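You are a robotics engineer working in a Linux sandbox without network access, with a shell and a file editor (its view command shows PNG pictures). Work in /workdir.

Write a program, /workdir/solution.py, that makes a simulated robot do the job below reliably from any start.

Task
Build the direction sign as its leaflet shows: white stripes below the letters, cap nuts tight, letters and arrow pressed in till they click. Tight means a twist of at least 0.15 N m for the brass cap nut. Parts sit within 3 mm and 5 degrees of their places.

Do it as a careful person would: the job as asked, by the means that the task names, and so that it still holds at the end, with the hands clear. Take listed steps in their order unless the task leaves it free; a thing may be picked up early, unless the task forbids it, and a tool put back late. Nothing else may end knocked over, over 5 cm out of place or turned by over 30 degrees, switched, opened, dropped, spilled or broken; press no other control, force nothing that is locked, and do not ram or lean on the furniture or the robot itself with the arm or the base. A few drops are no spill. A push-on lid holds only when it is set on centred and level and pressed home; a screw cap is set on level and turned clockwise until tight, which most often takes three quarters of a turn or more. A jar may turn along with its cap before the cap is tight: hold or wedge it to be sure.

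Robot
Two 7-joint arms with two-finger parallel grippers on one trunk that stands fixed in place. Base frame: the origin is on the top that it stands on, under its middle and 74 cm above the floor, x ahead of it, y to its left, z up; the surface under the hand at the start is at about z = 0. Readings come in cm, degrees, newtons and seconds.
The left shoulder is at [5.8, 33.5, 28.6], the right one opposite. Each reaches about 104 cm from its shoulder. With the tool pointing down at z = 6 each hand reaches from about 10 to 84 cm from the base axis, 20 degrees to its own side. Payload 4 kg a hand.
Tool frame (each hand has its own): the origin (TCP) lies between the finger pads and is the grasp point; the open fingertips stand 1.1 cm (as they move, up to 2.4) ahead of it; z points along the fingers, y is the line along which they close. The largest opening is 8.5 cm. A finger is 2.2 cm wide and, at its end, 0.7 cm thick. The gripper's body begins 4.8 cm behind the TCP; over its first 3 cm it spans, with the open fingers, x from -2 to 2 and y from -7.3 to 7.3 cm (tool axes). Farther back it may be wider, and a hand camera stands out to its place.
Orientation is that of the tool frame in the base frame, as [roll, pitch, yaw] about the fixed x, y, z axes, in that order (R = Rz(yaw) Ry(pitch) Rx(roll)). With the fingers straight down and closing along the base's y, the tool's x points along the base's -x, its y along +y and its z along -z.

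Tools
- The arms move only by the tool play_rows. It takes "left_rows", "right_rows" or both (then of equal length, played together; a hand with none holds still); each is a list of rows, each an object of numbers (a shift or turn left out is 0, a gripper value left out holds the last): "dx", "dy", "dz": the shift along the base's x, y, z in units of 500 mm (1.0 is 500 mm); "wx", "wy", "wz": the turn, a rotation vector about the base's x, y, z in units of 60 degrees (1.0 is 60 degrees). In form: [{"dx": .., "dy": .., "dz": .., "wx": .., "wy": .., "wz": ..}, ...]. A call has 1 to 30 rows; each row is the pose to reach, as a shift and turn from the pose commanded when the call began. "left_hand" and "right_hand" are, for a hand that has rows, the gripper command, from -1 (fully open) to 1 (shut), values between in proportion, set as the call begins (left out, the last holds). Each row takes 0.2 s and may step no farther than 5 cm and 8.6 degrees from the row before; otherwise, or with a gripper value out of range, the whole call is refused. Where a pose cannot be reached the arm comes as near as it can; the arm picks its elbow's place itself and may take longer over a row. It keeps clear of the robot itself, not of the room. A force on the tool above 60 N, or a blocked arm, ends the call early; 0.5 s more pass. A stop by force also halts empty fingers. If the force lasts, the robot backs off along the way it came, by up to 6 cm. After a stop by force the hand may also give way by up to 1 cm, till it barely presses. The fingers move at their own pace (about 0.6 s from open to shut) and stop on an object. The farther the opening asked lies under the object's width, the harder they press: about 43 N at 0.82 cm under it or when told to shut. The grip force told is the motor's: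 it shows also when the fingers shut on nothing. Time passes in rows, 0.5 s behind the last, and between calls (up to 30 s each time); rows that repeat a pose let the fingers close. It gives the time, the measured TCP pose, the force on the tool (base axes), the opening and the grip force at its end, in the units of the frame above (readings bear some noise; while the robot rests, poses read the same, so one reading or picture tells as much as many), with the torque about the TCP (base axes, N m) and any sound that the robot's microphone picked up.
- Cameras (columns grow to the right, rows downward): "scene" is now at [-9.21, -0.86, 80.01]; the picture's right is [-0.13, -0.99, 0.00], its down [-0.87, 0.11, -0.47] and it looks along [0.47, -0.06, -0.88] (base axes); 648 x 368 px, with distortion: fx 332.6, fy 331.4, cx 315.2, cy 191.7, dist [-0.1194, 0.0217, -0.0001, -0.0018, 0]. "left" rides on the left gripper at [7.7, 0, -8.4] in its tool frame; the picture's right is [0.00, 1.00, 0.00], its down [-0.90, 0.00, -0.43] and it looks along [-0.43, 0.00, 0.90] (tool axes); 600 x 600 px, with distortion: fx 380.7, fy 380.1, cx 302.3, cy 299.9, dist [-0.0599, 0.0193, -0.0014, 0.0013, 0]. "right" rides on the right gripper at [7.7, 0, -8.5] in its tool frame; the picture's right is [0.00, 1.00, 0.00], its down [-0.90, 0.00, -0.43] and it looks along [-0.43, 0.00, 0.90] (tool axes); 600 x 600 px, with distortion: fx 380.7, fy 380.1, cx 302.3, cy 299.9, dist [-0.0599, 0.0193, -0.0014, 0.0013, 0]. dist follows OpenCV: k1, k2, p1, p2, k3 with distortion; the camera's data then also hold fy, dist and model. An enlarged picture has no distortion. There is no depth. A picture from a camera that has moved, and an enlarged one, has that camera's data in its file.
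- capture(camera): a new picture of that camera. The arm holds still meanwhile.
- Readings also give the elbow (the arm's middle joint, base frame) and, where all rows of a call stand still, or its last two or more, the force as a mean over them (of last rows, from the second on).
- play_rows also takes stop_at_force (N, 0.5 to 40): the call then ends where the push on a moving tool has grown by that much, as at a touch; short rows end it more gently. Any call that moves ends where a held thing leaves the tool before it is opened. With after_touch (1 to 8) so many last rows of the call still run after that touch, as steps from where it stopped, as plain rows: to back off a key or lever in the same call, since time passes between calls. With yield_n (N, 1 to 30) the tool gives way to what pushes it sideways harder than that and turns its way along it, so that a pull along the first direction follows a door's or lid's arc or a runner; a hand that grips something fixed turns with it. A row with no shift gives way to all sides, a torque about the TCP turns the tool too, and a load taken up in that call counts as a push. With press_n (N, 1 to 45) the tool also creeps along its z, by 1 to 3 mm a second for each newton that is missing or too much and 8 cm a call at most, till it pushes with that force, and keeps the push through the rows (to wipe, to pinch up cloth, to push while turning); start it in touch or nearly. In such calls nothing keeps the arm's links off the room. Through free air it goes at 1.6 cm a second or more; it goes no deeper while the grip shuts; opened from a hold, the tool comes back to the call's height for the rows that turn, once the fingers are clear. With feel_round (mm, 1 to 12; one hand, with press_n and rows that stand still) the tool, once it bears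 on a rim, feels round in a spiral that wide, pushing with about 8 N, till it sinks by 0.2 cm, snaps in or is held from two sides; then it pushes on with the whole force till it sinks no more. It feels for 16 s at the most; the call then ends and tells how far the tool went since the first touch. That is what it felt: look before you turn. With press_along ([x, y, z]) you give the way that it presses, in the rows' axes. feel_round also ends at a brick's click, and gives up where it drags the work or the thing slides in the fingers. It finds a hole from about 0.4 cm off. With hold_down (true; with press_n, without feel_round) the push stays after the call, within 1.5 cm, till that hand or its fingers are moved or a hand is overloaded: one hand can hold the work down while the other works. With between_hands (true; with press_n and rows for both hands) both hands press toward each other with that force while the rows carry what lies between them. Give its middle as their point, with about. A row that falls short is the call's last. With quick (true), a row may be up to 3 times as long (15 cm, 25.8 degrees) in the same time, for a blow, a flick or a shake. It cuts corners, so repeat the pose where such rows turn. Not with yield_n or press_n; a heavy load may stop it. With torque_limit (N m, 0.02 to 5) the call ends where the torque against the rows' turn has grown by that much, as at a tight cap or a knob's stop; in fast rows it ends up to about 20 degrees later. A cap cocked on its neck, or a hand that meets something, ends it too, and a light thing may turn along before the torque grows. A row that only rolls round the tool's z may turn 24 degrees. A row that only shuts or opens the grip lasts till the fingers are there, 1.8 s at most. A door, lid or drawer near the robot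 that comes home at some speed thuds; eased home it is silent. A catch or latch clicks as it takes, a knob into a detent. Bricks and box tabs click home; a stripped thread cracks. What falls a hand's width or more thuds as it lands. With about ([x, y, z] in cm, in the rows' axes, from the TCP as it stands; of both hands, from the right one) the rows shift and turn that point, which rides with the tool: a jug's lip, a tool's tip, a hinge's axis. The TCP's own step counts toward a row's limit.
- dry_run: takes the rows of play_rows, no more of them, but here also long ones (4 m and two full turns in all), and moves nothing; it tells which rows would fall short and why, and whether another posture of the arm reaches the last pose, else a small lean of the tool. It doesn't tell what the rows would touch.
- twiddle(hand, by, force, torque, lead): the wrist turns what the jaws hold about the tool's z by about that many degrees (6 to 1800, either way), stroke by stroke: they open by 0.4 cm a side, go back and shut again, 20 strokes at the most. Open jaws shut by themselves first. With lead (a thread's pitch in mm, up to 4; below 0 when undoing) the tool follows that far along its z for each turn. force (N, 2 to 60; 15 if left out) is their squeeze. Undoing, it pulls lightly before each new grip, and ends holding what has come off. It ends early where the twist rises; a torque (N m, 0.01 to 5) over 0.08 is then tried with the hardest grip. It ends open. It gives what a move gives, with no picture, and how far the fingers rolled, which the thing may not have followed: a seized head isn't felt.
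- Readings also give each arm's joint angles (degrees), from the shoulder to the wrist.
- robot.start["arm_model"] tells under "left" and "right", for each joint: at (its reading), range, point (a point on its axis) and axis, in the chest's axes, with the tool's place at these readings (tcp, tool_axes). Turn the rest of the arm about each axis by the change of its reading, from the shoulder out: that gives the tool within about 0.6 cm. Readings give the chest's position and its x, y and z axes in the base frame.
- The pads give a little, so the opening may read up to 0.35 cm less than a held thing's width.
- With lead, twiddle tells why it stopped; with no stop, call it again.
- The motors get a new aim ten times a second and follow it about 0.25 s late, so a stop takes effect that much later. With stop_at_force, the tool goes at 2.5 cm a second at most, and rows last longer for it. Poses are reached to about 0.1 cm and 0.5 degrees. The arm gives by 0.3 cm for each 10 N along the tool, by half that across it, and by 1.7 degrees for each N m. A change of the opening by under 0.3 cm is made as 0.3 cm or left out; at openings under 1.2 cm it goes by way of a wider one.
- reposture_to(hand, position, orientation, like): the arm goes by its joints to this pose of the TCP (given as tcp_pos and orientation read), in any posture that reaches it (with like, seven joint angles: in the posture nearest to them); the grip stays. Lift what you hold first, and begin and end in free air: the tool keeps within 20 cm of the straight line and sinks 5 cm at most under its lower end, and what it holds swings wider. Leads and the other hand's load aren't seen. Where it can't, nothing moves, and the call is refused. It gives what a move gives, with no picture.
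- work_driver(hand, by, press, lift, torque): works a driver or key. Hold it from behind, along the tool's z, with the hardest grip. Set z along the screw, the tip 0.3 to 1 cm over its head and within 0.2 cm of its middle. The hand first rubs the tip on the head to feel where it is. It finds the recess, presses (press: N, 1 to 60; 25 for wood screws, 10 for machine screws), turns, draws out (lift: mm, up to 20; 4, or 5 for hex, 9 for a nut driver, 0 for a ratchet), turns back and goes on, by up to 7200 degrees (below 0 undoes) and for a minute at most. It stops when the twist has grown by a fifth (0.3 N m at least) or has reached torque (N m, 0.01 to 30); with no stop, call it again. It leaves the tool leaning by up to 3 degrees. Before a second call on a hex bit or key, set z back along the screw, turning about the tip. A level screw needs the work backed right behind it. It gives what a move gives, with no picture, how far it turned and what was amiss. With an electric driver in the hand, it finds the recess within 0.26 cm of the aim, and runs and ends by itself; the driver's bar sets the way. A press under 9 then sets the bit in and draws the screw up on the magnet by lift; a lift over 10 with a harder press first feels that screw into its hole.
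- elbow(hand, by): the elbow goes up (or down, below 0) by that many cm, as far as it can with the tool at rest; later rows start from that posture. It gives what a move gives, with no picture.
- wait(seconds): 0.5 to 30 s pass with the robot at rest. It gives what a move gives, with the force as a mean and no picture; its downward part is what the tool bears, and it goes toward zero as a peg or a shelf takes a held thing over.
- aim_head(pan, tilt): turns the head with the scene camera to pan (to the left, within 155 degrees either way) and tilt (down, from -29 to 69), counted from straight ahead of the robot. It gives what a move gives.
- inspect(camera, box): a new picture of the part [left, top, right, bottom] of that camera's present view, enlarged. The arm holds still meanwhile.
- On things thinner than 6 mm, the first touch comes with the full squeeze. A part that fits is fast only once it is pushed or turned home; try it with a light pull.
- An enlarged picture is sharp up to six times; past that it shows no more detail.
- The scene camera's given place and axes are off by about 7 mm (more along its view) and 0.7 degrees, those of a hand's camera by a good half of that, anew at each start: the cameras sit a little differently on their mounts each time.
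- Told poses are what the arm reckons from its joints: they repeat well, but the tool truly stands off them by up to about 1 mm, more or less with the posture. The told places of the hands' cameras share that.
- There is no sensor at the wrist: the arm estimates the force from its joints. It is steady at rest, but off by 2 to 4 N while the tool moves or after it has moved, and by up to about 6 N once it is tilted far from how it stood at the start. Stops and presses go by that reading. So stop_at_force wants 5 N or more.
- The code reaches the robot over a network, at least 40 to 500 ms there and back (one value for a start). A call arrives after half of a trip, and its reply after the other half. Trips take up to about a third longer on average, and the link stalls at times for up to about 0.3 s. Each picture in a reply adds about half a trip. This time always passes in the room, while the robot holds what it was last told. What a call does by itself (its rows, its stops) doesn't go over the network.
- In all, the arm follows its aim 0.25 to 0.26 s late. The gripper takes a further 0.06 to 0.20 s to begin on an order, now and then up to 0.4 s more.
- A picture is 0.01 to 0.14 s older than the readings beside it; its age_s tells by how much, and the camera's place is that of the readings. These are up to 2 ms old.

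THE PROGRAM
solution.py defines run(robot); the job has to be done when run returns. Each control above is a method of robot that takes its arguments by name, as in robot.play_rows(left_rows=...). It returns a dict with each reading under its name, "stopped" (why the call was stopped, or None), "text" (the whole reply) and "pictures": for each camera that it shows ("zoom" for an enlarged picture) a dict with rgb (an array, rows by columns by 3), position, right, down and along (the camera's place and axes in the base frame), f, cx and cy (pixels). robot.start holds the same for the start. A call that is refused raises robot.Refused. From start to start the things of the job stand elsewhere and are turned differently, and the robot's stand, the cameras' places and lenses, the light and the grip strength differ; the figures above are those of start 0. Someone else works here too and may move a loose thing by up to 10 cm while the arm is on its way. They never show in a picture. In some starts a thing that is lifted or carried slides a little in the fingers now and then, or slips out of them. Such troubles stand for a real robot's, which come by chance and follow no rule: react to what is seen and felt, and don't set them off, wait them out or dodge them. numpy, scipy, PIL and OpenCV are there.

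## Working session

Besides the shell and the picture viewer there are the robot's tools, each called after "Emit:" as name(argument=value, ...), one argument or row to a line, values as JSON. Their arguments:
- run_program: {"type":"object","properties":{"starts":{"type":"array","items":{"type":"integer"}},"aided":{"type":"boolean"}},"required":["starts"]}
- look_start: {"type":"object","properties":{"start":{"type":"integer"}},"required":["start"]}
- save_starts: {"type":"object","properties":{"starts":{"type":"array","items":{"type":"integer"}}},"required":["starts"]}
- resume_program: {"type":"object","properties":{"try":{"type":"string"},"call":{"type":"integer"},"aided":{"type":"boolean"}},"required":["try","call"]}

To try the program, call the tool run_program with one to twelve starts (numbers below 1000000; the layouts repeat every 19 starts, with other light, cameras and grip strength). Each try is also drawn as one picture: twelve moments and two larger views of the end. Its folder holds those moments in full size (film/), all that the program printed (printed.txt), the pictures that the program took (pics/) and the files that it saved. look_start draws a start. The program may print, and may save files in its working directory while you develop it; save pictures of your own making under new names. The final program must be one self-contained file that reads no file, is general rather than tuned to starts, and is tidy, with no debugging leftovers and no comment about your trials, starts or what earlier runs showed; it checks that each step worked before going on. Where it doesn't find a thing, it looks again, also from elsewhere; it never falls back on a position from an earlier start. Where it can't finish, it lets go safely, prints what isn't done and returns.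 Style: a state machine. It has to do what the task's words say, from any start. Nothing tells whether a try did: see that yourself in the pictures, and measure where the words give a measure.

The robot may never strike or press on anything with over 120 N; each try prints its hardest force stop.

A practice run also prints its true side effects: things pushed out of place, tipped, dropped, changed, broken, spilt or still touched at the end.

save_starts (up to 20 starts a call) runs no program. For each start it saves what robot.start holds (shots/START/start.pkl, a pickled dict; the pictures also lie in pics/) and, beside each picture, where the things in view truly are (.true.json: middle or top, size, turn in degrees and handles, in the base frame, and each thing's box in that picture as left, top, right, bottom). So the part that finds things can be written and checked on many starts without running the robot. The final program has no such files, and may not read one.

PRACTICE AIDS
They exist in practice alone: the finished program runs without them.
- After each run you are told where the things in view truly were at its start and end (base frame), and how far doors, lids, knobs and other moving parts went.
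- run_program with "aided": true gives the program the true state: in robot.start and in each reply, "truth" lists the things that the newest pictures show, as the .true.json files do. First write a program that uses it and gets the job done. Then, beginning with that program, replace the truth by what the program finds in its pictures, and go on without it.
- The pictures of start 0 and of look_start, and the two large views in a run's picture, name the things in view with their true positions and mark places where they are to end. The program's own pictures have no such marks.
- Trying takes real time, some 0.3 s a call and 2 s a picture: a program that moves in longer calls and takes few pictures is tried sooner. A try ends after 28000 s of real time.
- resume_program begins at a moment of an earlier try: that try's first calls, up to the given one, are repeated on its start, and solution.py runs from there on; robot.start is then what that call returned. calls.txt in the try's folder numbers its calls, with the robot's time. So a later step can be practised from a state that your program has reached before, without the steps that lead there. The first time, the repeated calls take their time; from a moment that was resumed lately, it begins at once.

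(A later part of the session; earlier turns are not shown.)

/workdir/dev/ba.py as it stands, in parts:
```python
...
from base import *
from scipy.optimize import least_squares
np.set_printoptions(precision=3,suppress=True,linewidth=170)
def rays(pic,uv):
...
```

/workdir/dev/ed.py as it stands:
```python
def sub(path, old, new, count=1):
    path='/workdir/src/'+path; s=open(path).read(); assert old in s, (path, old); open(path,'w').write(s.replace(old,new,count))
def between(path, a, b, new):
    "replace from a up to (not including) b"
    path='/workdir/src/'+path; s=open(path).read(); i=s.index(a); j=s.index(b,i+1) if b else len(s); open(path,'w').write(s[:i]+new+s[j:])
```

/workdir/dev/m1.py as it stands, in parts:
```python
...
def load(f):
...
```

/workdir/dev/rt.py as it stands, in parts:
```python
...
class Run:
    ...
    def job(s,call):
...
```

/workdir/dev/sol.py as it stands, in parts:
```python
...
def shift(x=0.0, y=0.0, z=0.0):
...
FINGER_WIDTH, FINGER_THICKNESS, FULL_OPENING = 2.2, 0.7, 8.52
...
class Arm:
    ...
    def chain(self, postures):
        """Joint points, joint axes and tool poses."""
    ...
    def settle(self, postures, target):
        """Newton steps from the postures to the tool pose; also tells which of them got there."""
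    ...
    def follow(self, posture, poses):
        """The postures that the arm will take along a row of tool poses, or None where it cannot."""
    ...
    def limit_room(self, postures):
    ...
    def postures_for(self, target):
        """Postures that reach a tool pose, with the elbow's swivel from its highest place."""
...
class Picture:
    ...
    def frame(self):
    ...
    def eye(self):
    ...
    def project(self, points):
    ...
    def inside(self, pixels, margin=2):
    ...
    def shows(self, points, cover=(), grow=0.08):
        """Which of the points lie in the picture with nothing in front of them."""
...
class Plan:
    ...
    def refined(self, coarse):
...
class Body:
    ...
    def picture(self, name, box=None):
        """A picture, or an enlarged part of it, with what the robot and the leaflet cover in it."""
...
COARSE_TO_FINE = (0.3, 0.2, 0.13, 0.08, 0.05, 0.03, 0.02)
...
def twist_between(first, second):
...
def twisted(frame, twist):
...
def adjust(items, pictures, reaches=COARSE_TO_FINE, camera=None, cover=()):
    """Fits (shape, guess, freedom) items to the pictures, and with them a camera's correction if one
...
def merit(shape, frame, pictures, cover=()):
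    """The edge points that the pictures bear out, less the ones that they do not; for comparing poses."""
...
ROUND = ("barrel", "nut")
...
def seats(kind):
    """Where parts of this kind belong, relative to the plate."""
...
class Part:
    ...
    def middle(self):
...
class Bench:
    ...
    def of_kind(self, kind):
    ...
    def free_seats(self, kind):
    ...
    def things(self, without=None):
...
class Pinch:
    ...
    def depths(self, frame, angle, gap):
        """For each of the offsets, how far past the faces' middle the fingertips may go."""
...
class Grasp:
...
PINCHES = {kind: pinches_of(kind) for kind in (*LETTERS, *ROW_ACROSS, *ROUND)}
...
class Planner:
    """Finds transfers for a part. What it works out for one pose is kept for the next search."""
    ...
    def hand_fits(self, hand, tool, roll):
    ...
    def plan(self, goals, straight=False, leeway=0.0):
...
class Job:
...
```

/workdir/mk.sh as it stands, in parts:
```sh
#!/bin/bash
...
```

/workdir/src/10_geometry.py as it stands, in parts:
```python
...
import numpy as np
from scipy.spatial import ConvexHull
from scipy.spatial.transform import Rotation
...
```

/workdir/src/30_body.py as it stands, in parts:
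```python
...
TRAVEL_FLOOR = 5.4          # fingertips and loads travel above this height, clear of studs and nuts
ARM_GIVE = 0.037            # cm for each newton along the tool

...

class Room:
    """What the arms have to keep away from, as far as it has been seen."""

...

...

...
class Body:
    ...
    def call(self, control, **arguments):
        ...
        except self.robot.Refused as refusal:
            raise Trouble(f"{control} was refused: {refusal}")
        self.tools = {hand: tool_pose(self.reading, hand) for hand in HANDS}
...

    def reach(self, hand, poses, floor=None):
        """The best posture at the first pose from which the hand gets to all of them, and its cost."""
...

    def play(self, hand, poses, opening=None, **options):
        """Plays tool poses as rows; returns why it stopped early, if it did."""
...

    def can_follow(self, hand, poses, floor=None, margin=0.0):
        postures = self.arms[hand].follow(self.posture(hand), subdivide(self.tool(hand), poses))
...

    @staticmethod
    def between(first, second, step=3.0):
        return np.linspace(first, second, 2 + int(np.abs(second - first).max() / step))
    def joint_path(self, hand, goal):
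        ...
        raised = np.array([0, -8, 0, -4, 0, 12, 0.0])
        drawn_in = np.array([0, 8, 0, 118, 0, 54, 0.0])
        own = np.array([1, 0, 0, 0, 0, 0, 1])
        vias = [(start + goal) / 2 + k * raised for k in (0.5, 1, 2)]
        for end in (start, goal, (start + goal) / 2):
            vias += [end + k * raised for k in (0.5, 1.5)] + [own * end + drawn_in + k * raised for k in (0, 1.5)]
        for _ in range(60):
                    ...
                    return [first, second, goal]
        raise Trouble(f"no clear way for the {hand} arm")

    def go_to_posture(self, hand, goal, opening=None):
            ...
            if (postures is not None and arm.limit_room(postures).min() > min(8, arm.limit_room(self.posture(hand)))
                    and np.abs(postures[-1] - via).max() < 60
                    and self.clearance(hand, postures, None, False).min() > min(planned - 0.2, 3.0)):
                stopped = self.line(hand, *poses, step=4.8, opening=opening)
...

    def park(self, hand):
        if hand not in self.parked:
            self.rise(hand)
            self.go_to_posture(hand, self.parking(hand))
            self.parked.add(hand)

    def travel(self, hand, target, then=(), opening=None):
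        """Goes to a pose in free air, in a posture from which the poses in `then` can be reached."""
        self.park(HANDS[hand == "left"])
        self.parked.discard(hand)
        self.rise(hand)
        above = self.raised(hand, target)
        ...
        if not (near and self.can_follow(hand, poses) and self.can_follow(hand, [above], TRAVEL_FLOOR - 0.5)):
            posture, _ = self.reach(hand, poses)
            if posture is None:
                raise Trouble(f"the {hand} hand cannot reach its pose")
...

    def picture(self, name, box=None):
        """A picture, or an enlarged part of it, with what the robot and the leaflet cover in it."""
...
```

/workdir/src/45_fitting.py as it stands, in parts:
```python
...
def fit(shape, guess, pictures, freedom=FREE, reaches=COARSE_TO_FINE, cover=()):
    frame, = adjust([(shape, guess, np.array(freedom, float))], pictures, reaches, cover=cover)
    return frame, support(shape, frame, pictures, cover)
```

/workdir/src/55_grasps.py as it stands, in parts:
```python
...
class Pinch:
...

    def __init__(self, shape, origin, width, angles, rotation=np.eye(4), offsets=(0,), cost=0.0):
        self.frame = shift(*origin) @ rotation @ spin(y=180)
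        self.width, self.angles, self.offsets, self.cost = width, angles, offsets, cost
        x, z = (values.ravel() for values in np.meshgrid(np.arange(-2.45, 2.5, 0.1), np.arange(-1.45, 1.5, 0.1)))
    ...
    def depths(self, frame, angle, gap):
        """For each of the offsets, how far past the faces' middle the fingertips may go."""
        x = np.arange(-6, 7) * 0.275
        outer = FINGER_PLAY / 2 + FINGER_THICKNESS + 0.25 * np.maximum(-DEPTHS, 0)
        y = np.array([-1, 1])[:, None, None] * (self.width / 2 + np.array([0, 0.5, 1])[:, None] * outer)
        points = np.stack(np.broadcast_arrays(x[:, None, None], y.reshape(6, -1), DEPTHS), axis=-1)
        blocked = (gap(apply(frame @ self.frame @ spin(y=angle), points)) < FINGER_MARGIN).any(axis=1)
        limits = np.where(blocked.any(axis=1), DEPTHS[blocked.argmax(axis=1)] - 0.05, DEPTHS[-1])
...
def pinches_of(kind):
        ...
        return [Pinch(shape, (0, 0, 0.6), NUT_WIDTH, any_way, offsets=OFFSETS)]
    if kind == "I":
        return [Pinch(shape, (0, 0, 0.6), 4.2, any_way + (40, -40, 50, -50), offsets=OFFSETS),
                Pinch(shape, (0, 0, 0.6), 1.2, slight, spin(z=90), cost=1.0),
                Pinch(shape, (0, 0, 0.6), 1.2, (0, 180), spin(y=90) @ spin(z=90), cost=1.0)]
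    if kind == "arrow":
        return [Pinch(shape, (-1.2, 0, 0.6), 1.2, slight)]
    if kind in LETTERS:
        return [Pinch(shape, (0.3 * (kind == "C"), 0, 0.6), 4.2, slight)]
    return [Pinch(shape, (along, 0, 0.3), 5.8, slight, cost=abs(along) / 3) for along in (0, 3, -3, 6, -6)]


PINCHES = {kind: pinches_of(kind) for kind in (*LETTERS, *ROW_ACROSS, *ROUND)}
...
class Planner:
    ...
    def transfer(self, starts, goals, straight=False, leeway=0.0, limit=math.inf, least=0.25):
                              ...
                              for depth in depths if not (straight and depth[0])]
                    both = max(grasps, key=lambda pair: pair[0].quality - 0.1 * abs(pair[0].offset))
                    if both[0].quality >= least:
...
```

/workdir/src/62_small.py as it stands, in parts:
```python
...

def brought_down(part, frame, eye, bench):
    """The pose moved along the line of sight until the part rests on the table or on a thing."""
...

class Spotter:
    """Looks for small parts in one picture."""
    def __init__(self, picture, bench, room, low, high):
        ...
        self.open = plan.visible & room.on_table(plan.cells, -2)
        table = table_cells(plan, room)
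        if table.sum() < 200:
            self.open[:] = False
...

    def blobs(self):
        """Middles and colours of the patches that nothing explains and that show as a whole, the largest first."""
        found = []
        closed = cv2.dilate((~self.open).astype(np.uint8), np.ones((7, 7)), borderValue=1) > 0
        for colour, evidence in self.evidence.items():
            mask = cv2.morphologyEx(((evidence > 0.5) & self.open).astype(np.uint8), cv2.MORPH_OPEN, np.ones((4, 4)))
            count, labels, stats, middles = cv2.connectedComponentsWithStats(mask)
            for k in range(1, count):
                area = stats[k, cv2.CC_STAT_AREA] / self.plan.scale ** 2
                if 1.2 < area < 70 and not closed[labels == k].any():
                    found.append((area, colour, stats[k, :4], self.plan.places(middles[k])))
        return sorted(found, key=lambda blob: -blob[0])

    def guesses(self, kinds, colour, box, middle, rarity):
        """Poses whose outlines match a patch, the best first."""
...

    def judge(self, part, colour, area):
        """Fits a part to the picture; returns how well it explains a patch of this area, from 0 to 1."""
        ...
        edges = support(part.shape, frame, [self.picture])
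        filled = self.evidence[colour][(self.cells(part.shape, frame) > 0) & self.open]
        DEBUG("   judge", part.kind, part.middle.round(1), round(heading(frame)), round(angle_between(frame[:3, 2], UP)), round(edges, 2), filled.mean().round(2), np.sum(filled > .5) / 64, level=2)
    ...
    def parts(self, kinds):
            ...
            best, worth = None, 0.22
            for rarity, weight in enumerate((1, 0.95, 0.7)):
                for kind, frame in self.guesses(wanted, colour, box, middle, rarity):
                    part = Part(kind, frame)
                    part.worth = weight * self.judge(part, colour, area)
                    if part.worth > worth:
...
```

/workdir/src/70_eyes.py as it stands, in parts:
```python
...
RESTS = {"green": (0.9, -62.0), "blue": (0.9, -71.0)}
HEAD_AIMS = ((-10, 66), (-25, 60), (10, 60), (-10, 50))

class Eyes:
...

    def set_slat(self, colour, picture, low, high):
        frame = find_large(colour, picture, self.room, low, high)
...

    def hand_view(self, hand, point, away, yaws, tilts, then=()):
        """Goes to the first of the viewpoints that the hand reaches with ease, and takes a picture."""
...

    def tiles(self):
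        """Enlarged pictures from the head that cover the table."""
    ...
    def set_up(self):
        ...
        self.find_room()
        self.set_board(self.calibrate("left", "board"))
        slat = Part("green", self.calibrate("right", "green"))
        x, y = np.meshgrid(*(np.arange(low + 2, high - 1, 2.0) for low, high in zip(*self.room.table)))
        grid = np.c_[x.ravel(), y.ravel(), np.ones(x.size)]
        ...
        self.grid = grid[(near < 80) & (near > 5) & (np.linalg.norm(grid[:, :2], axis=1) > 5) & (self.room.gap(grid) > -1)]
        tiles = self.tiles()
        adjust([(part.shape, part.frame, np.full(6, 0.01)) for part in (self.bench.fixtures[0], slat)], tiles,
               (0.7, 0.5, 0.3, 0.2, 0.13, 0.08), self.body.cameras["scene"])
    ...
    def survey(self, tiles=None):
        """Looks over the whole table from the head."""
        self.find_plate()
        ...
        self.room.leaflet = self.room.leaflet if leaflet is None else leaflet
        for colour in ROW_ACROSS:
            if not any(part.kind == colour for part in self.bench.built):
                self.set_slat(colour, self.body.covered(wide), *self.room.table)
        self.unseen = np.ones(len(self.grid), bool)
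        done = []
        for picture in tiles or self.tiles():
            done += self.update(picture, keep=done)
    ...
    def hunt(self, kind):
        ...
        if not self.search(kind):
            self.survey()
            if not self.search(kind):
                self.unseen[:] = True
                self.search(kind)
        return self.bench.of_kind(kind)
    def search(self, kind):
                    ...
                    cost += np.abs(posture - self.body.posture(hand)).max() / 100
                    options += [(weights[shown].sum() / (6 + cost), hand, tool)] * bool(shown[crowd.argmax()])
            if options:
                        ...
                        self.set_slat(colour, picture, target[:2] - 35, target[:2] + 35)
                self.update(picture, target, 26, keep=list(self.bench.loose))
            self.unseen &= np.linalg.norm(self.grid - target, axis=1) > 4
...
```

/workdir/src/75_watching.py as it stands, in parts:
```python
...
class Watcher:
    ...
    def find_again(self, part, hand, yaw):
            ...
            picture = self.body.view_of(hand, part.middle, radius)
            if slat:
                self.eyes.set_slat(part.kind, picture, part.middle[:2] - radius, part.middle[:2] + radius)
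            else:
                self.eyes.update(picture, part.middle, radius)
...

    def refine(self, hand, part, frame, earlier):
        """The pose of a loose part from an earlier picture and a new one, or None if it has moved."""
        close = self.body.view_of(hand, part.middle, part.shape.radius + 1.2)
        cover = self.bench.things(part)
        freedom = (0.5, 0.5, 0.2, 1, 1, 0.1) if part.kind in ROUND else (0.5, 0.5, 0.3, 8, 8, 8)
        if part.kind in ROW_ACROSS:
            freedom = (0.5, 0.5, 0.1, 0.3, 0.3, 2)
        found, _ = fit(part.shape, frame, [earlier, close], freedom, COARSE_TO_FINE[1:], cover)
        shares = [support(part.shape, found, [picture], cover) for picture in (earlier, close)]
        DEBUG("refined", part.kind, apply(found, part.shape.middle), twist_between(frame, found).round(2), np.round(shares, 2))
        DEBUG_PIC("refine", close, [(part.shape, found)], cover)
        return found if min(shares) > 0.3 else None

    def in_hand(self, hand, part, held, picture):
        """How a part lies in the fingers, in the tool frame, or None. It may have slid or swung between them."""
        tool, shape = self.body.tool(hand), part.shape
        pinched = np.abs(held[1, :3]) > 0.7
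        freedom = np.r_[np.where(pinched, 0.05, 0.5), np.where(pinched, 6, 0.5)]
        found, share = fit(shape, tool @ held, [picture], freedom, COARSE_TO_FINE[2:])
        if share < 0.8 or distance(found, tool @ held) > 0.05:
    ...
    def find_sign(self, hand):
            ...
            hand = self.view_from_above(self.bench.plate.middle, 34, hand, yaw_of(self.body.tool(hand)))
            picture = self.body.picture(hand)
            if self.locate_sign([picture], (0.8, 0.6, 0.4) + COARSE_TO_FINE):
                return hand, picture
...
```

View /workdir/view/a.png

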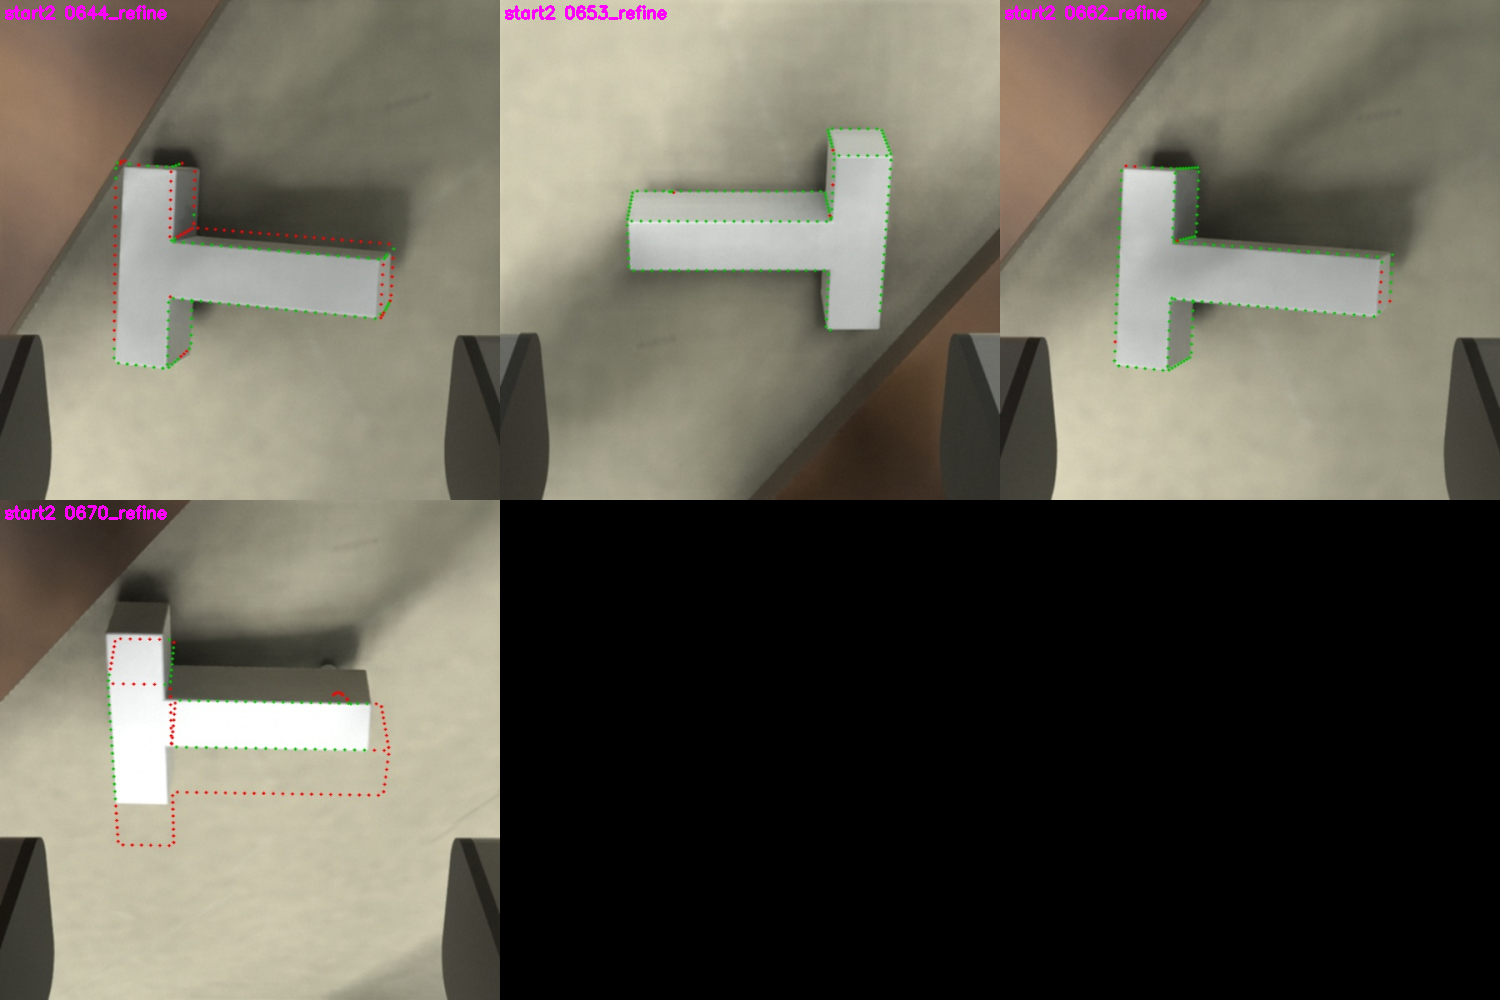

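```bash
cd /workdir; cat dev/plan1.py | head -50; cat dev/t.py | head -30; W=200 dev/L 019_start1 150 230 "plan|TROUBLE|large|plate" | head -12
```

```text
from t import *
import sys
def world(path):
    W=pickle.load(open(path,'rb'))
    b=Body(FakeRobot(W['start'])); b.reading=W['reading']; be=Bench(); e=Eyes(b,be)
    e.set_board(W['board']); b.room.leaflet=W['leaflet']; be.plate=Part('plate',W['plate']); be.loose=[Part(k,f) for k,f in W['loose']]
    for k,c in W['cams'].items(): b.cameras[k].correction=c
    return b,be,e
def seat(kind,n=0):
    if kind=='barrel': return shift(*STUDS[n],PLATE_TOP)
    if kind=='nut': return shift(*STUDS[n],SLAT_LEVEL+SLAT_THICKNESS)
    if kind in ROW_ACROSS: return shift(0,ROW_ACROSS[kind],SLAT_LEVEL)
    return seat(LETTERS[kind][0])@shift(LETTERS[kind][1],0,SLAT_THICKNESS)
def go(b,be):
    order=[('barrel',n) for n in range(4)]+[('green',0),('blue',0)]+[('nut',n) for n in range(4)]+[(k,0) for k in 'I E X T W C arrow'.split()]
    for kind,n in order:
        ps=be.of_kind(kind)
        if not ps: print(kind,'missing'); continue
        p=ps[0]
        for k in range(3):
            t=time.time()
            try: tr,final=Planner(b,be,p,np.zeros((0,3))).plan([be.plate.frame@seat(kind,n)],kind=='nut',0.55*(kind=='I'))
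            except Trouble as ex: print(kind,p.middle.round(1),'TROUBLE',ex); break
            g=tr.grasp
            print(f"{kind:7s}{p.middle.round(1)} {tr.hand:5s} final={final} cost {tr.cost:.1f} w{g.width} ang {g.angle} off {g.offset} depth {g.depth} q {g.quality:.2f} tilt {angle_between((tr.start@g.tool)[:3,2],-UP):.0f}/{angle_between((tr.goal@g.tool)[:3,2],-UP):.0f} goal {tr.goal[:3,3].round(1)} {time.time()-t:.1f}s")
            if final: break
            p.frame=tr.goal
        be.loose.remove(p); be.built.append(Part(kind,seat(kind,n)))
if __name__=='__main__':
    for s in (0,15): 
        b,be,e=world(f'../runs/009_start{s}/W.pkl'); print('start',s,fmt(be.plate.frame)); go(b,be)
from sol import *
from mont import mont
import pickle,time,json
np.set_printoptions(precision=3,suppress=True,linewidth=170)
def draw(pic,items,cover=()):
    im=pic.rgb.copy()
    for sh,T in items:
        e=Edges(pic,sh,T,0.03,cover); s=e.match(T)[2]
        for (u,v),w in zip(e.pixels,s): cv2.circle(im,(int(u*16),int(v*16)),24,(0,200,0) if w>.5 else (255,0,0),-1,cv2.LINE_AA,4)
    return im
def cams(start,cal=True):
    C={n:Camera(n,start) for n in ('scene','left','right')}
    if cal:
        C['right'].correction=twisted(np.eye(4),np.array([-0.087,-0.009,0.735,-0.636,-0.145,-0.537])); C['left'].correction=twisted(np.eye(4),np.array([0.036,0.083,0.194,-0.177,0.09,0.239]))
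    return C
def fmt(T): return f"{T[:3,3]} yaw {heading(T):.1f} tilt {angle_between(T[:3,2],UP):.1f}"
def rect(pic,T,x0,x1,y0,y1,scale=120,grid=0.5,z=0,outl=()):
    "picture resampled on plane z of frame T; x right, y up"
    xs=np.arange(x0,x1,1/scale); ys=np.arange(y1,y0,-1/scale)
    P=np.stack([*np.meshgrid(xs,ys),np.full((len(ys),len(xs)),z)],-1)
    im=pic.sample(pic.project(apply(T,P))).clip(0,255).astype(np.uint8).copy()
    ov=im.copy()
    for g in np.arange(math.ceil(x0/grid)*grid,x1,grid):
        u=int(round((g-x0)*scale)); cv2.line(ov,(u,0),(u,len(ys)),(255,0,255) if abs(g-round(g))<1e-6 else (0,200,255),1)
        if abs(g-round(g))<1e-6: cv2.putText(im,f"{g:g}",(u+2,12),0,.45,(255,0,0),1);cv2.putText(ov,f"{g:g}",(u+2,12),0,.45,(255,0,0),1)
    for g in np.arange(math.ceil(y0/grid)*grid,y1,grid):
        v=int(round((y1-g)*scale)); cv2.line(ov,(0,v),(len(xs),v),(255,0,255) if abs(g-round(g))<1e-6 else (0,200,255),1)
        if abs(g-round(g))<1e-6: cv2.putText(im,f"{g:g}",(2,v-2),0,.45,(255,0,0),1);cv2.putText(ov,f"{g:g}",(2,v-2),0,.45,(255,0,0),1)
    im=cv2.addWeighted(im,.7,ov,.3,0)
    for o in outl:
[152 237s] plate [ 29.826 -27.712 -0.168] -16.44 [ 0.07 0.084 -0.247 0.168 0.079 -0.022] 0.78 0.84
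[156 239s] plate [ 29.842 -27.731 -0.169] -16.47 [ 0.021 -0.014 -0.001 0.08 0.093 -0.023] 0.8 0.86
[161 247s] plan green [ 35.6 -50.9 1.9] right final [ 31.2 -23.4 2.8] cost 0.9 grasp 5.8 12 0 0.9 1.0
[166 258s] large green 0.81
[166 258s] large fit green [ 37. -52.9 1.5] 0 0.3 0.78
[166 258s] TROUBLE there is no way to take the green to its place [ 26.9 -50.6 32.1] 2.6
[168 263s] large green 0.79
[168 263s] large fit green [ 37. -52.9 1.5] 0 0.2 0.79
[168 263s] TROUBLE there is no way to take the green to its place [ 28.2 -52.7 31.9] 2.6
[170 267s] large green 0.79
[170 267s] large fit green [ 37. -52.9 1.5] 0 0.2 0.78
[170 267s] TROUBLE there is no way to take the green to its place [ 28.2 -52.6 32. ] 2.6
```

```bash
cd /workdir/dev; cat > q11.py <<'E'
from rt import *
r=Run('019_start1'); j=r.job(167); b,be=j.body,j.bench
p=be.of_kind('green')[0]; print(fmt(p.frame), b.room.table, fmt(be.plate.frame), [ (q.kind,q.middle.round(1)) for q in be.loose if q.middle[1]<-30])
P=Planner(b,be,p,np.zeros((0,3))); goal=be.plate.frame@seats('green')[0]
for pinch in PINCHES['green']:
  for ang in (0,12,-12):
    d1=pinch.depths(p.frame,ang,P.gap)[0]; d2=pinch.depths(goal,ang,P.gap)[0]
    out=[]
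    for fl in (0,1):
        g=Grasp(pinch,ang,0,min(d1,d2),fl)
        out.append([round(P.hand_fits('right',f@g.tool,0)[1],1) for f in (p.frame,goal)])
    print(pinch.frame[0,3],ang,round(d1,2),round(d2,2),round(g.quality,2),out)
for c in (1,60):
    for t in r.replies[c][2].get('truth',[]):
        if 'slat' in t['name'] or 'plate' in t['name']: print(c,t['name'],t['centre'],t['yaw'])
E
python3 q11.py
```

```text
[ 36.992 -52.923   1.514] yaw 0.3 tilt 0.3 (array([ -5.863, -84.46 ]), array([74.437, 41.04 ])) [ 29.878 -27.743  -0.17 ] yaw -16.4 tilt 0.4 [('blue', array([ 35.5, -59.4,   1.9])), ('nut', array([ 35.8, -44. ,   0.6])), ('nut', array([ 36.8, -66.2,   0.6])), ('nut', array([ 26. , -70.9,   0.6])), ('green', array([ 37. , -52.9,   1.8]))]
0.0 0 -0.5 0.9 0.0 [[0.0, 0.7], [0.0, 0.7]]
0.0 12 -0.75 0.9 0.0 [[0.0, 0.0], [0.0, 0.0]]
0.0 -12 -0.75 0.9 0.0 [[0.0, inf], [0.0, inf]]
3.0 0 -0.5 0.9 0.0 [[0.0, 0.1], [0.0, 0.1]]
3.0 12 -0.7 0.9 0.0 [[0.0, 0.0], [0.0, 0.0]]
3.0 -12 -0.75 0.9 0.0 [[0.0, 2.8], [0.0, 2.8]]
-3.0 0 -0.5 0.9 0.0 [[0.0, 1.7], [0.0, 1.7]]
-3.0 12 -0.75 0.9 0.0 [[0.0, 0.0], [0.0, 0.0]]
-3.0 -12 -0.75 0.9 0.0 [[0.3, inf], [0.3, inf]]
6.0 0 -0.45 0.9 0.0 [[0.0, 0.0], [0.0, 0.0]]
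6.0 12 -0.7 0.9 0.0 [[0.0, 0.0], [0.0, 0.0]]
6.0 -12 -0.7 0.9 0.0 [[0.0, 1.2], [0.0, 1.2]]
-6.0 0 -0.55 0.9 0.0 [[0.0, inf], [0.0, inf]]
-6.0 12 -0.75 0.9 0.0 [[0.0, 0.4], [0.0, 0.4]]
-6.0 -12 -0.8 0.9 0.0 [[1.2, inf], [1.2, inf]]
1 dark sign backplate [29.8, -27.8, 2.2] -17.0
1 green sign slat [37.2, -53.0, 1.9] 0.0
1 blue sign slat [37.2, -62.0, 1.9] 0.0
60 dark sign backplate [29.8, -27.8, 2.2] -17.0
60 green sign slat [37.2, -53.0, 1.9] 0.0
60 blue sign slat [37.2, -62.0, 1.9] 0.0
```

```bash
cd /workdir/dev; cat > e1.py <<'E'
from ed import *
sub('10_geometry.py','from scipy.spatial import ConvexHull','from scipy.optimize import least_squares\nfrom scipy.spatial import ConvexHull')
# ---- fitting with world axes
sub('45_fitting.py','''    return frame, support(shape, frame, pictures, cover)
''','''    return frame, support(shape, frame, pictures, cover)


class Turned:
    """The edges of a shape that lies turned and shifted in its frame."""

    def __init__(self, shape, way):
        self.shape, self.way = shape, way

    def edges_seen_from(self, eye):
        points, directions = self.shape.edges_seen_from(apply(inverse(self.way), eye))
        return apply(self.way, points), directions @ self.way[:3, :3].T


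def fit_lying(shape, guess, pictures, reaches, cover=(), rise=0.01):
    """Fits a shape that may slide and turn on its support, but keeps its slant."""
    level = pose(apply(guess, shape.middle))
    way = inverse(level) @ guess
    level, share = fit(Turned(shape, way), level, pictures, (1, 1, rise, 0.1, 0.1, 30), reaches, cover)
    return level @ way, share
''')
# ---- small parts
between('62_small.py','def brought_down','class Spotter','''def resting_places(part, frame, eye, bench):
    """The poses along the line of sight in which a part rests on the table or on a thing."""
    ray = unit(apply(frame, part.shape.middle) - eye)
    points = apply(frame, part.shape.edges[:, :3])
    steps = -points[:, 2].min() / ray[2] - np.arange(0, 7, 0.1)
    gaps = bench.gap(points + steps[:, None, None] * ray, part, 0.5).min(axis=1)
    touching = np.flatnonzero(gaps[:-1] < 0)
    rests = [steps[0]] * bool(gaps[0] > -0.45)
    if len(touching) and (touching[-1] > 3 or not rests):
        rests.append(steps[touching[-1]] - 0.05)
    return [pose(ray * step) @ frame for step in rests]


def stable_near(kind, frame):
    """The stable poses, with the middle in the same place, that a letter's pose is not far from."""
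    middle, poses = apply(frame, SHAPES[kind].middle), []
    for way in LYING[kind][0] + LYING[kind][2]:
        up = frame[:3, :3] @ way[2, :3]
        if angle_between(up, UP) < 35:
            poses.append(pose(middle) @ spin(*unit(np.cross(up, UP)) * angle_between(up, UP)) @ pose(-middle) @ frame)
    return poses


''')
between('62_small.py','    def blobs(self):','    def guesses','''    def blobs(self):
        """Middles and colours of the patches that nothing explains and that show as a whole, the largest first."""
        found = []
        for colour, evidence in self.evidence.items():
            mask = cv2.morphologyEx((evidence > 0.5).astype(np.uint8), cv2.MORPH_OPEN, np.ones((4, 4)))
            count, labels, stats, middles = cv2.connectedComponentsWithStats(mask)
            for k in range(1, count):
                area = stats[k, cv2.CC_STAT_AREA] / self.plan.scale ** 2
                if 1.2 < area < 70 and self.open[labels == k].mean() > 0.6 and not self.border[labels == k].any():
                    found.append((area, colour, stats[k, :4], self.plan.places(middles[k])))
        return sorted(found, key=lambda blob: -blob[0])

''')
sub('62_small.py','''        table = table_cells(plan, room)
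        if table.sum() < 200:''','''        outside = plan.refined(picture.inside(picture.project(plan.coarse), 4)) < 0.6
        self.border = cv2.dilate(outside.astype(np.uint8), np.ones((7, 7)), borderValue=1) > 0
        table = table_cells(plan, room)
        if table.sum() < 200:''')
between('62_small.py','    def judge','        filled = ','''    def judge(self, part, colour, area, leaning):
        """Fits a part to the picture; returns how well it explains a patch of this area, from 0 to 1."""
        reaches, fits = (0.2, 0.13, 0.08, 0.05, 0.03), []
        for guess in resting_places(part, part.frame, self.picture.eye, self.bench):
            fits.append(fit(part.shape, guess, [self.picture], (1, 1, 0.3, 15, 15, 30), reaches) if leaning
                        else fit_lying(part.shape, guess, [self.picture], reaches))
        if not fits:
            return 0.0
        frame, edges = max(fits, key=lambda way: way[1] - 0.03 * apply(way[0], part.shape.middle)[2])
        places = resting_places(part, frame, self.picture.eye, self.bench)
        part.frame = min(places, key=lambda place: distance(place, frame), default=frame)
''')
sub('62_small.py','self.judge(part, colour, area)','self.judge(part, colour, area, rarity == 1)')
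sub('62_small.py','enumerate((1, 0.95, 0.7))','enumerate((1, 0.9, 0.7))')
E
python3 e1.py; cd ..; ./mk.sh; cd dev; python3 -c "
from t import *
for k in LYING:
    print(k,[[ (round(angle_between(w[:3,2],UP)), round(apply(w,SHAPES[k].middle)[2],2)) for w in LYING[k][i]] for i in (0,2)])
import glob,collections
d=collections.defaultdict(list)
for f in glob.glob('../shots/*/pics/*scene.true.json'):
    j=json.load(open(f))
    for t in (j if isinstance(j,list) else j['things']):
        d[t['name']].append((round(t.get('tilt',0)),t['centre'][2]))
for k,v in d.items(): print(k,collections.Counter(v).most_common(6))
"
```

```text
2507 solution.py
barrel [[(0, 0.9)], [(90, 0.95)]]
nut [[(0, 0.58)], [(90, 1.1)]]
E [[(0, 1.4), (21, 1.39), (18, 1.31)], [(67, 2.17), (67, 1.62), (90, 2.1), (90, 1.5), (90, 1.5), (90, 2.1), (180, 0.6)]]
X [[(0, 1.4), (18, 1.36), (18, 1.36)], [(90, 2.1), (90, 1.7), (180, 0.6), (90, 2.1), (90, 1.7)]]
I [[(90, 0.6), (90, 0.6)], [(0, 1.4), (90, 2.1), (90, 2.1), (180, 0.6), (53, 2.03), (53, 2.03)]]
T [[(0, 1.4), (18, 1.22)], [(56, 1.26), (56, 1.26), (67, 2.17), (90, 1.12), (90, 2.1), (90, 2.1), (180, 0.6), (90, 1.12)]]
W [[(0, 1.4), (13, 1.33), (19, 1.44)], [(64, 2.1), (180, 0.6), (90, 2.1), (90, 2.04), (90, 2.04), (90, 2.1)]]
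C [[(0, 1.4), (15, 1.26)], [(48, 1.92), (67, 1.71), (28, 1.49), (90, 2.05), (90, 2.1), (90, 1.6), (90, 2.05), (180, 0.6), (90, 1.6), (90, 2.1)]]
arrow [[(0, 1.4), (24, 1.32), (24, 1.32)], [(90, 2.6), (90, 1.64), (90, 1.61), (180, 0.6), (90, 1.61), (90, 1.64)]]
dark sign backplate [((0, 2.2), 19)]
green sign slat [((0, 1.9), 19)]
blue sign slat [((0, 1.9), 19)]
standoff barrel [((0, 0.9), 75)]
brass cap nut [((0, 0.7), 72)]
white letter e [((0, 1.0), 16), ((18, 0.9), 1), ((10, 1.3), 1), ((30, 1.4), 1)]
white letter x [((0, 1.0), 13), ((18, 1.0), 2), ((27, 1.1), 2), ((24, 1.1), 1), ((21, 1.0), 1)]
white letter i [((90, 0.6), 19)]
white letter t [((18, 0.8), 17), ((16, 1.1), 1), ((0, 1.6), 1)]
white letter w [((13, 0.9), 17), ((8, 1.3), 1), ((18, 1.2), 1)]
white letter c [((15, 0.9), 3), ((0, 1.6), 1)]
white pinned arrow [((0, 1.0), 1)]
```

```bash
cd /workdir/dev; cat > e2.py <<'E'
from ed import *
# ---- body
sub('30_body.py','''class Room:''','''class NoWay(Trouble):
    """The arm has not moved, as it finds no way to where it should go."""


class Room:''')
sub('30_body.py','''            raise Trouble(f"{control} was refused: {refusal}")''','''            raise NoWay(f"{control} was refused: {refusal}")''')
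between('30_body.py','    def reach(self','    def play(','''    def postures(self, hand, poses, floor=None):
        """The postures at the first pose from which the hand gets to all of them, with their costs, the best first."""
        arm = self.arms[hand]
        postures, swivels = arm.postures_for(poses[0])
        costs, reached = np.abs(swivels) / 25, np.ones(len(postures), bool)
        later = postures
        for target in poses:
            if not reached.any():
                return []
            later, there = arm.settle(later, target)
            clearance, room = self.clearance(hand, later, floor), arm.limit_room(later)
            floor = None
            reached &= there & (clearance > 0) & (room > 2)
            strain = np.maximum(12 - room, 0) / 4 + np.maximum(20 - later[:, 5], 0) / 10
            costs += (strain + np.maximum(1.5 - clearance, 0) / 2) / len(poses)
        return [(postures[k], costs[k]) for k in np.argsort(costs) if reached[k]]

    def reach(self, hand, poses, floor=None):
        return next(iter(self.postures(hand, poses, floor)), (None, math.inf))

''')
between('30_body.py','    def can_follow','    @staticmethod\n    def between','''    def can_follow(self, hand, poses, floor=None):
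        postures = self.arms[hand].follow(self.posture(hand), subdivide(self.tool(hand), poses))
        return postures is not None and postures[:, 5].min() > 0 and self.clearance(hand, postures, floor, False).min() > 0

    def reposture(self, hand, posture, splits=3):
        """Goes to a posture by the joints; in shorter steps, if the robot refuses the whole one."""
        target = self.arms[hand].chain(posture)[2][0]
        angles = Rotation.from_matrix(target[:3, :3]).as_euler("xyz", degrees=True)
        try:
            reply = self.call("reposture_to", hand=hand, position=target[:3, 3].tolist(),
                              orientation=angles.tolist(), like=posture.tolist())
        except NoWay:
            DEBUG("refused", splits, self.posture(hand).round(), posture.round())
            if not splits:
                raise
            self.reposture(hand, (self.posture(hand) + posture) / 2, splits - 1)
            return self.reposture(hand, posture, splits - 1)
        if reply["stopped"]:
            raise Trouble(f"the {hand} arm was stopped: {reply['stopped']}")

''')
sub('30_body.py','raise Trouble(f"no clear way for the {hand} arm")','raise NoWay(f"there is no clear way for the {hand} arm")')
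sub('30_body.py','''                    and np.abs(postures[-1] - via).max() < 60
''','''                    and (np.abs(postures[-1] - via) < (35, 35, 35, 35, 60, 35, 60)).all() and postures[:, 5].min() > 0
''')
between('30_body.py','''            posture, _ = self.reach(hand, poses)
''','    def picture(self','''            self.take_up_posture(hand, poses, opening)
        self.move(hand, above, target, opening=opening)

    def take_up_posture(self, hand, poses, opening):
        """Goes to the first of the poses in one of the postures that reach them all."""
        for posture, _ in self.postures(hand, poses)[:4]:
            with contextlib.suppress(NoWay):
                self.go_to_posture(hand, posture, opening)
                if not self.can_follow(hand, poses):
                    self.reposture(hand, posture)
                return
        raise NoWay(f"the {hand} hand cannot get to its pose")

''')
between('30_body.py','    def park(','    def travel(','''    def park(self, hand):
        if hand not in self.parked:
            self.rise(hand)
            try:
                self.go_to_posture(hand, self.parking(hand))
            except NoWay:
                self.go_to_posture(hand, (self.posture(hand) * (1, 0, 0, 0, 0, 0, 1) + DRAWN_IN))
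                self.go_to_posture(hand, self.parking(hand))
            self.parked.add(hand)

''')
sub('30_body.py','''        drawn_in = np.array([0, 8, 0, 118, 0, 54, 0.0])
''','')
sub('30_body.py','own * end + drawn_in','own * end + DRAWN_IN')
sub('30_body.py','''ARM_GIVE = 0.037 ''','''DRAWN_IN = np.array([0, 8, 0, 118, 0, 54, 0.0])        # a posture with the hand close to the shoulder
ARM_GIVE = 0.037 ''')
sub('30_body.py','(self.posture(hand) * (1, 0, 0, 0, 0, 0, 1) + DRAWN_IN))','self.posture(hand) * (1, 0, 0, 0, 0, 0, 1) + DRAWN_IN)')

# ---- eyes
between('70_eyes.py','    def hand_view(','    def tiles(','''    def hand_view(self, hand, point, away, yaws, tilts, aside=0.0):
        """Goes to the first of the viewpoints that the hand reaches with ease; tells whether there was one."""
        options = []
        for yaw, tilt in itertools.product(yaws, tilts):
            tool = self.body.viewpoint(hand, point, away, yaw, tilt) @ shift(y=aside)
            posture, cost = self.body.reach(hand, [tool], TRAVEL_FLOOR)
            if posture is not None and self.body.foreseen(hand, tool, posture).shows(point[None], grow=2).all():
                options.append((cost + 0.05 * len(options), hand, tool))
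                if cost < 1 and self.go_to_any(options[-1:]):
                    return True
        return self.go_to_any(options) is not None

    def go_to_any(self, options):
        """Takes a hand to the cheapest of some poses that it finds a way to; returns that hand, or None."""
        for _, hand, tool in sorted(options, key=lambda option: option[0])[:4]:
            with contextlib.suppress(NoWay):
                self.body.travel(hand, tool)
                return hand
        return None

    def calibrate(self, hand, kinds, middle):
        """Finds the hand camera's true place from views of large things from several sides; returns those things."""
        camera = self.body.cameras[hand]
        outward = math.degrees(math.atan2(*(middle - self.body.arms[hand].shoulder)[1::-1]))
        for _ in range(3):
            pictures = []
            for yaw, tilt, away, aside in CALIBRATION_VIEWS:
                yaws, tilts = outward + yaw * np.array([1, 0.8, 0.6, 0.4]), (tilt, (tilt + 13) / 2, 13)
                if self.hand_view(hand, middle, away, yaws, tilts, aside):
                    pictures.append(self.body.picture(hand))
            camera.correction = np.eye(4)
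            frames = [find_large(kind, pictures[0], self.room, middle[:2] - 32, middle[:2] + 32) for kind in kinds]
            items = [(SHAPES[kind], frame, np.array((3, 3, 0.1, 0.1, 0.1, 5))) for kind, frame in zip(kinds, frames) if frame is not None]
            kinds_seen = [kind for kind, frame in zip(kinds, frames) if frame is not None]
            if not items:
                continue
            parts = list(map(Part, kinds_seen, adjust(items, pictures, (0.8, 0.6, 0.4, 0.3, 0.2, 0.13, 0.08, 0.05, 0.04, 0.03), camera)))
            shares = [max(support(part.shape, part.frame, [picture]) for part in parts) for picture in pictures]
            DEBUG("calibrated", hand, twist_between(np.eye(4), camera.correction), [part.frame[:3, 3].round(2).tolist() for part in parts], np.round(shares, 2))
            if len(pictures) >= 7 and min(shares) > 0.4:
                return parts
            middle = np.mean([part.middle for part in parts], axis=0)
        raise Trouble(f"the {hand} camera could not be calibrated")

    def calibrate_head(self, anchors):
        """Finds the head camera's true place from large things whose poses the hand cameras have given."""
        camera, wide = self.body.cameras["scene"], next(self.wide_views())
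        camera.correction = np.eye(4)
        points, pixels = [], []
        for part in anchors:
            seen = find_large(part.kind, wide, self.room, part.middle[:2] - 22, part.middle[:2] + 22)
            if seen is not None and distance(seen, part.frame) < 6:
                corners = part.shape.corners[part.shape.corners[:, 2] > 0]
                points.append(apply(part.frame, corners))
                pixels.append(wide.project(apply(seen if seen[:3, 0] @ part.frame[:3, 0] > 0 else seen @ spin(z=180), corners)))

        def misfit(twist):
            camera.correction = twisted(np.eye(4), twist)
            return np.concatenate([twist / 0.7] + [(wide.project(known) - shown).ravel() for known, shown in zip(points, pixels)])

        misfit(least_squares(misfit, np.zeros(6), loss="soft_l1").x)
        DEBUG("head", len(points), twist_between(np.eye(4), camera.correction), np.abs(misfit(twist_between(np.eye(4), camera.correction))[6:]).max(initial=0).round(2))

''')
between('70_eyes.py','''        self.set_board(self.calibrate("left"''','        x, y = np.meshgrid','''        board, = self.calibrate("left", ["board"], self.bench.fixtures[0].middle)
        self.set_board(board.frame)
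        self.bench.loose = self.calibrate("right", list(RESTS), board.middle + (*np.mean(list(RESTS.values()), axis=0), 0))
        self.calibrate_head([board] + self.bench.loose)
''')
between('70_eyes.py','''        tiles = self.tiles()
        adjust''','        """Looks over the whole table from the head."""','''        self.survey()

    def survey(self):
''')
sub('70_eyes.py','for picture in tiles or self.tiles():','for picture in self.tiles():')
sub('70_eyes.py','''HEAD_AIMS = ''','''# Yaw, tilt, distance and step aside of the views from which a hand camera is calibrated.
CALIBRATION_VIEWS = [(0, 13, 40, 0)] + [(*view, aside) for view in ((0, 13, 30), (60, -8, 26), (125, 24, 27), (10, 34, 24), (-55, -8, 28), (-120, 20, 25))
                                        for aside in (-9, 9)]
HEAD_AIMS = ''')
between('70_eyes.py','''                    options += [(weights[shown]''','                picture = self.body.picture(hand)\n                for colour','''                    options += [(-weights[shown].sum() / (6 + cost), hand, tool)] * bool(shown[crowd.argmax()])
            hand = self.go_to_any(options)
            if hand:
''')

# ---- watching
sub('75_watching.py','''            if slat:
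                self.eyes.set_slat(part.kind, picture, part.middle[:2] - radius, part.middle[:2] + radius)
''','''            if slat:
                self.eyes.set_slats(picture, part.middle[:2] - radius, part.middle[:2] + radius)
''')
between('70_eyes.py','    def set_slat(','    def hand_view(','''    def set_slats(self, picture, low, high):
        """Finds the loose slats anew that a picture shows between two corners."""
        for colour in ROW_ACROSS:
            frame = find_large(colour, picture, self.room, low, high) if self.bench.free_seats(colour) else None
            if frame is not None:
                self.bench.loose = [part for part in self.bench.loose if part.kind != colour] + [Part(colour, frame)]

''')
between('70_eyes.py','''        for colour in ROW_ACROSS:
            if not any(part.kind == colour for part in self.bench.built):''','        self.unseen = np.ones','''        self.set_slats(self.body.covered(wide), *self.room.table)
''')
between('70_eyes.py','''                for colour in ROW_ACROSS:
                    if not any(part.kind == colour for part in self.bench.built + self.bench.loose)''','                self.update(picture, target','''                if kind in ROW_ACROSS:
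                    self.set_slats(picture, target[:2] - 35, target[:2] + 35)
''')
between('75_watching.py','    def refine(','    def in_hand(','''    def refine(self, hand, part, frame, earlier):
        """The pose of a loose part from an earlier picture and a new one, or None if it has moved."""
        shape, cover = part.shape, self.bench.things(part)
        pictures = [earlier, self.body.view_of(hand, part.middle, shape.radius + 1.2)]
        freedom = (0.5, 0.5, 0.2, 1, 1, 0.1) if part.kind in ROUND else (0.5, 0.5, 0.1, 0.3, 0.3, 2)
        stable = []
        if part.kind in LETTERS:
            freedom = (0.5, 0.5, 0.3, 8, 8, 8)
            stable = [fit_lying(shape, guess, pictures, COARSE_TO_FINE, cover, 0.3)[0] for guess in stable_near(part.kind, frame)]
        free = [fit(shape, guess, pictures, freedom, COARSE_TO_FINE[1:], cover)[0] for guess in [frame] + stable]
        merits = np.array([merit(shape, way, pictures, cover) for way in stable + free])
        merits[:len(stable)] += 0.08 * np.abs(merits[:len(stable)])
        found = (stable + free)[merits.argmax()]
        shares = [support(shape, found, [picture], cover, reach) for picture, reach in zip(pictures, (0.1, 0.03))]
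        DEBUG("refined", part.kind, apply(found, shape.middle), twist_between(frame, found).round(2), np.round(shares, 2), merits.round(), len(stable))
        DEBUG_PIC("refine", pictures[1], [(shape, found)], cover)
        return found if min(shares) > 0.45 else None

''')
E
python3 e2.py; cd ..; ./mk.sh; grep -n "set_slat\b\|hand_view" src/*.py
```

```text
2555 solution.py
src/70_eyes.py:66:    def hand_view(self, hand, point, away, yaws, tilts, aside=0.0):
src/70_eyes.py:94:                if self.hand_view(hand, middle, away, yaws, tilts, aside):
src/75_watching.py:16:            if self.eyes.hand_view(hand, point, away, yaw + np.array([0, 30, -30, 60, -60, 90, -90, 135, -135, 180]), (20, 5, 35, -15)):
```

```bash
cd /workdir/dev; cat > e3.py <<'E'
from ed import *
between('70_eyes.py','''            frames = [find_large(kind, pictures[0]''','''            shares = [max(''','''            parts = [Part(kind, find_large(kind, first, self.room, middle[:2] - 32, middle[:2] + 32)) for kind in kinds for first in pictures[:1]]
            parts = [part for part in parts if part.frame is not None]
            if not parts:
                continue
            frames = adjust([(part.shape, part.frame, np.array((3, 3, 0.1, 0.1, 0.1, 5))) for part in parts], pictures,
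                            (0.8, 0.6, 0.4, 0.3, 0.2, 0.13, 0.08, 0.05, 0.04, 0.03), camera)
            parts = [Part(part.kind, frame) for part, frame in zip(parts, frames)]
''')
# ---- grasps
sub('55_grasps.py','''rotation=np.eye(4), offsets=(0,), cost=0.0):''','''rotation=np.eye(4), offsets=(0,), cost=0.0, margin=FINGER_MARGIN):''')
sub('55_grasps.py','''self.offsets, self.cost = width, angles, offsets, cost''','''self.offsets, self.cost, self.margin = width, angles, offsets, cost, margin''')
sub('55_grasps.py','''        x = np.arange(-6, 7) * 0.275
''','''        x = np.unique(np.add.outer(self.offsets, np.linspace(-0.5, 0.5, 9) * FINGER_WIDTH).round(3))
''')
sub('55_grasps.py','< FINGER_MARGIN).any(axis=1)','< self.margin).any(axis=1)')
between('55_grasps.py','''    if kind == "I":
        return [Pinch''','''    return [Pinch(shape, (along''','''    if kind == "I":
        return [Pinch(shape, (0, 0, 0.6), 4.2, any_way + (40, -40, 50, -50), offsets=np.arange(-4, 5) * 0.1375, margin=0.0),
                Pinch(shape, (0, 0, 0.6), 1.2, slight, spin(z=90), cost=1.0),
                Pinch(shape, (0, 0, 0.6), 1.2, (0, 180), spin(y=90) @ spin(z=90), cost=1.0)]
    if kind == "arrow":
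        return [Pinch(shape, (-1.2, 0, 0.6), 1.2, slight)]
    if kind in LETTERS:
        crosswise = {"T": [((0, -0.5), 0.9)], "E": [((0, 1.2), 3.0), ((0, -1.2), 3.0)]}.get(kind, [])
        return ([Pinch(shape, (0.3 * (kind == "C"), 0, 0.6), 4.2, slight, offsets=(0, -0.55, 0.55))]
                + [Pinch(shape, (*middle, 0.6), width, slight, spin(z=90), cost=1.0) for middle, width in crosswise])
''')
sub('55_grasps.py','key=lambda pair: pair[0].quality - 0.1 * abs(pair[0].offset))','key=lambda pair: pair[0].quality - 0.3 * abs(pair[0].offset) * (self.part.kind != "I"))')
E
python3 e3.py; cd ..; ./mk.sh; cd dev; python3 - <<'E'
from t import *
for k in 'I E X T W C arrow'.split():
    for p in PINCHES[k]:
        print(k,p.width,p.best,[[round(Grasp(p,0,o,d,0).quality,2) for o in p.offsets[:3]] for d in (0.45,0,-0.3)])
E
```

```text
2558 solution.py
I 4.2 144 [[0.76, 0.83, 0.83], [0.46, 0.5, 0.5], [0.23, 0.25, 0.25]]
I 1.2 264 [[0.83], [0.5], [0.25]]
I 1.2 264 [[0.83], [0.5], [0.25]]
E 4.2 264 [[0.83, 0.76, 0.8], [0.5, 0.45, 0.48], [0.25, 0.23, 0.24]]
E 3.0 108 [[0.83], [0.5], [0.25]]
E 3.0 108 [[0.83], [0.5], [0.25]]
X 4.2 132 [[0.83, 0.83, 0.83], [0.5, 0.5, 0.5], [0.25, 0.25, 0.25]]
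T 4.2 120 [[0.83, 0.83, 0.83], [0.5, 0.5, 0.5], [0.25, 0.25, 0.25]]
T 0.9 264 [[0.83], [0.5], [0.25]]
W 4.2 120 [[0.83, 0.83, 0.83], [0.5, 0.5, 0.5], [0.25, 0.25, 0.25]]
C 4.2 264 [[0.83, 0.68, 0.68], [0.5, 0.41, 0.41], [0.25, 0.2, 0.2]]
arrow 1.2 264 [[0.83], [0.5], [0.25]]
```

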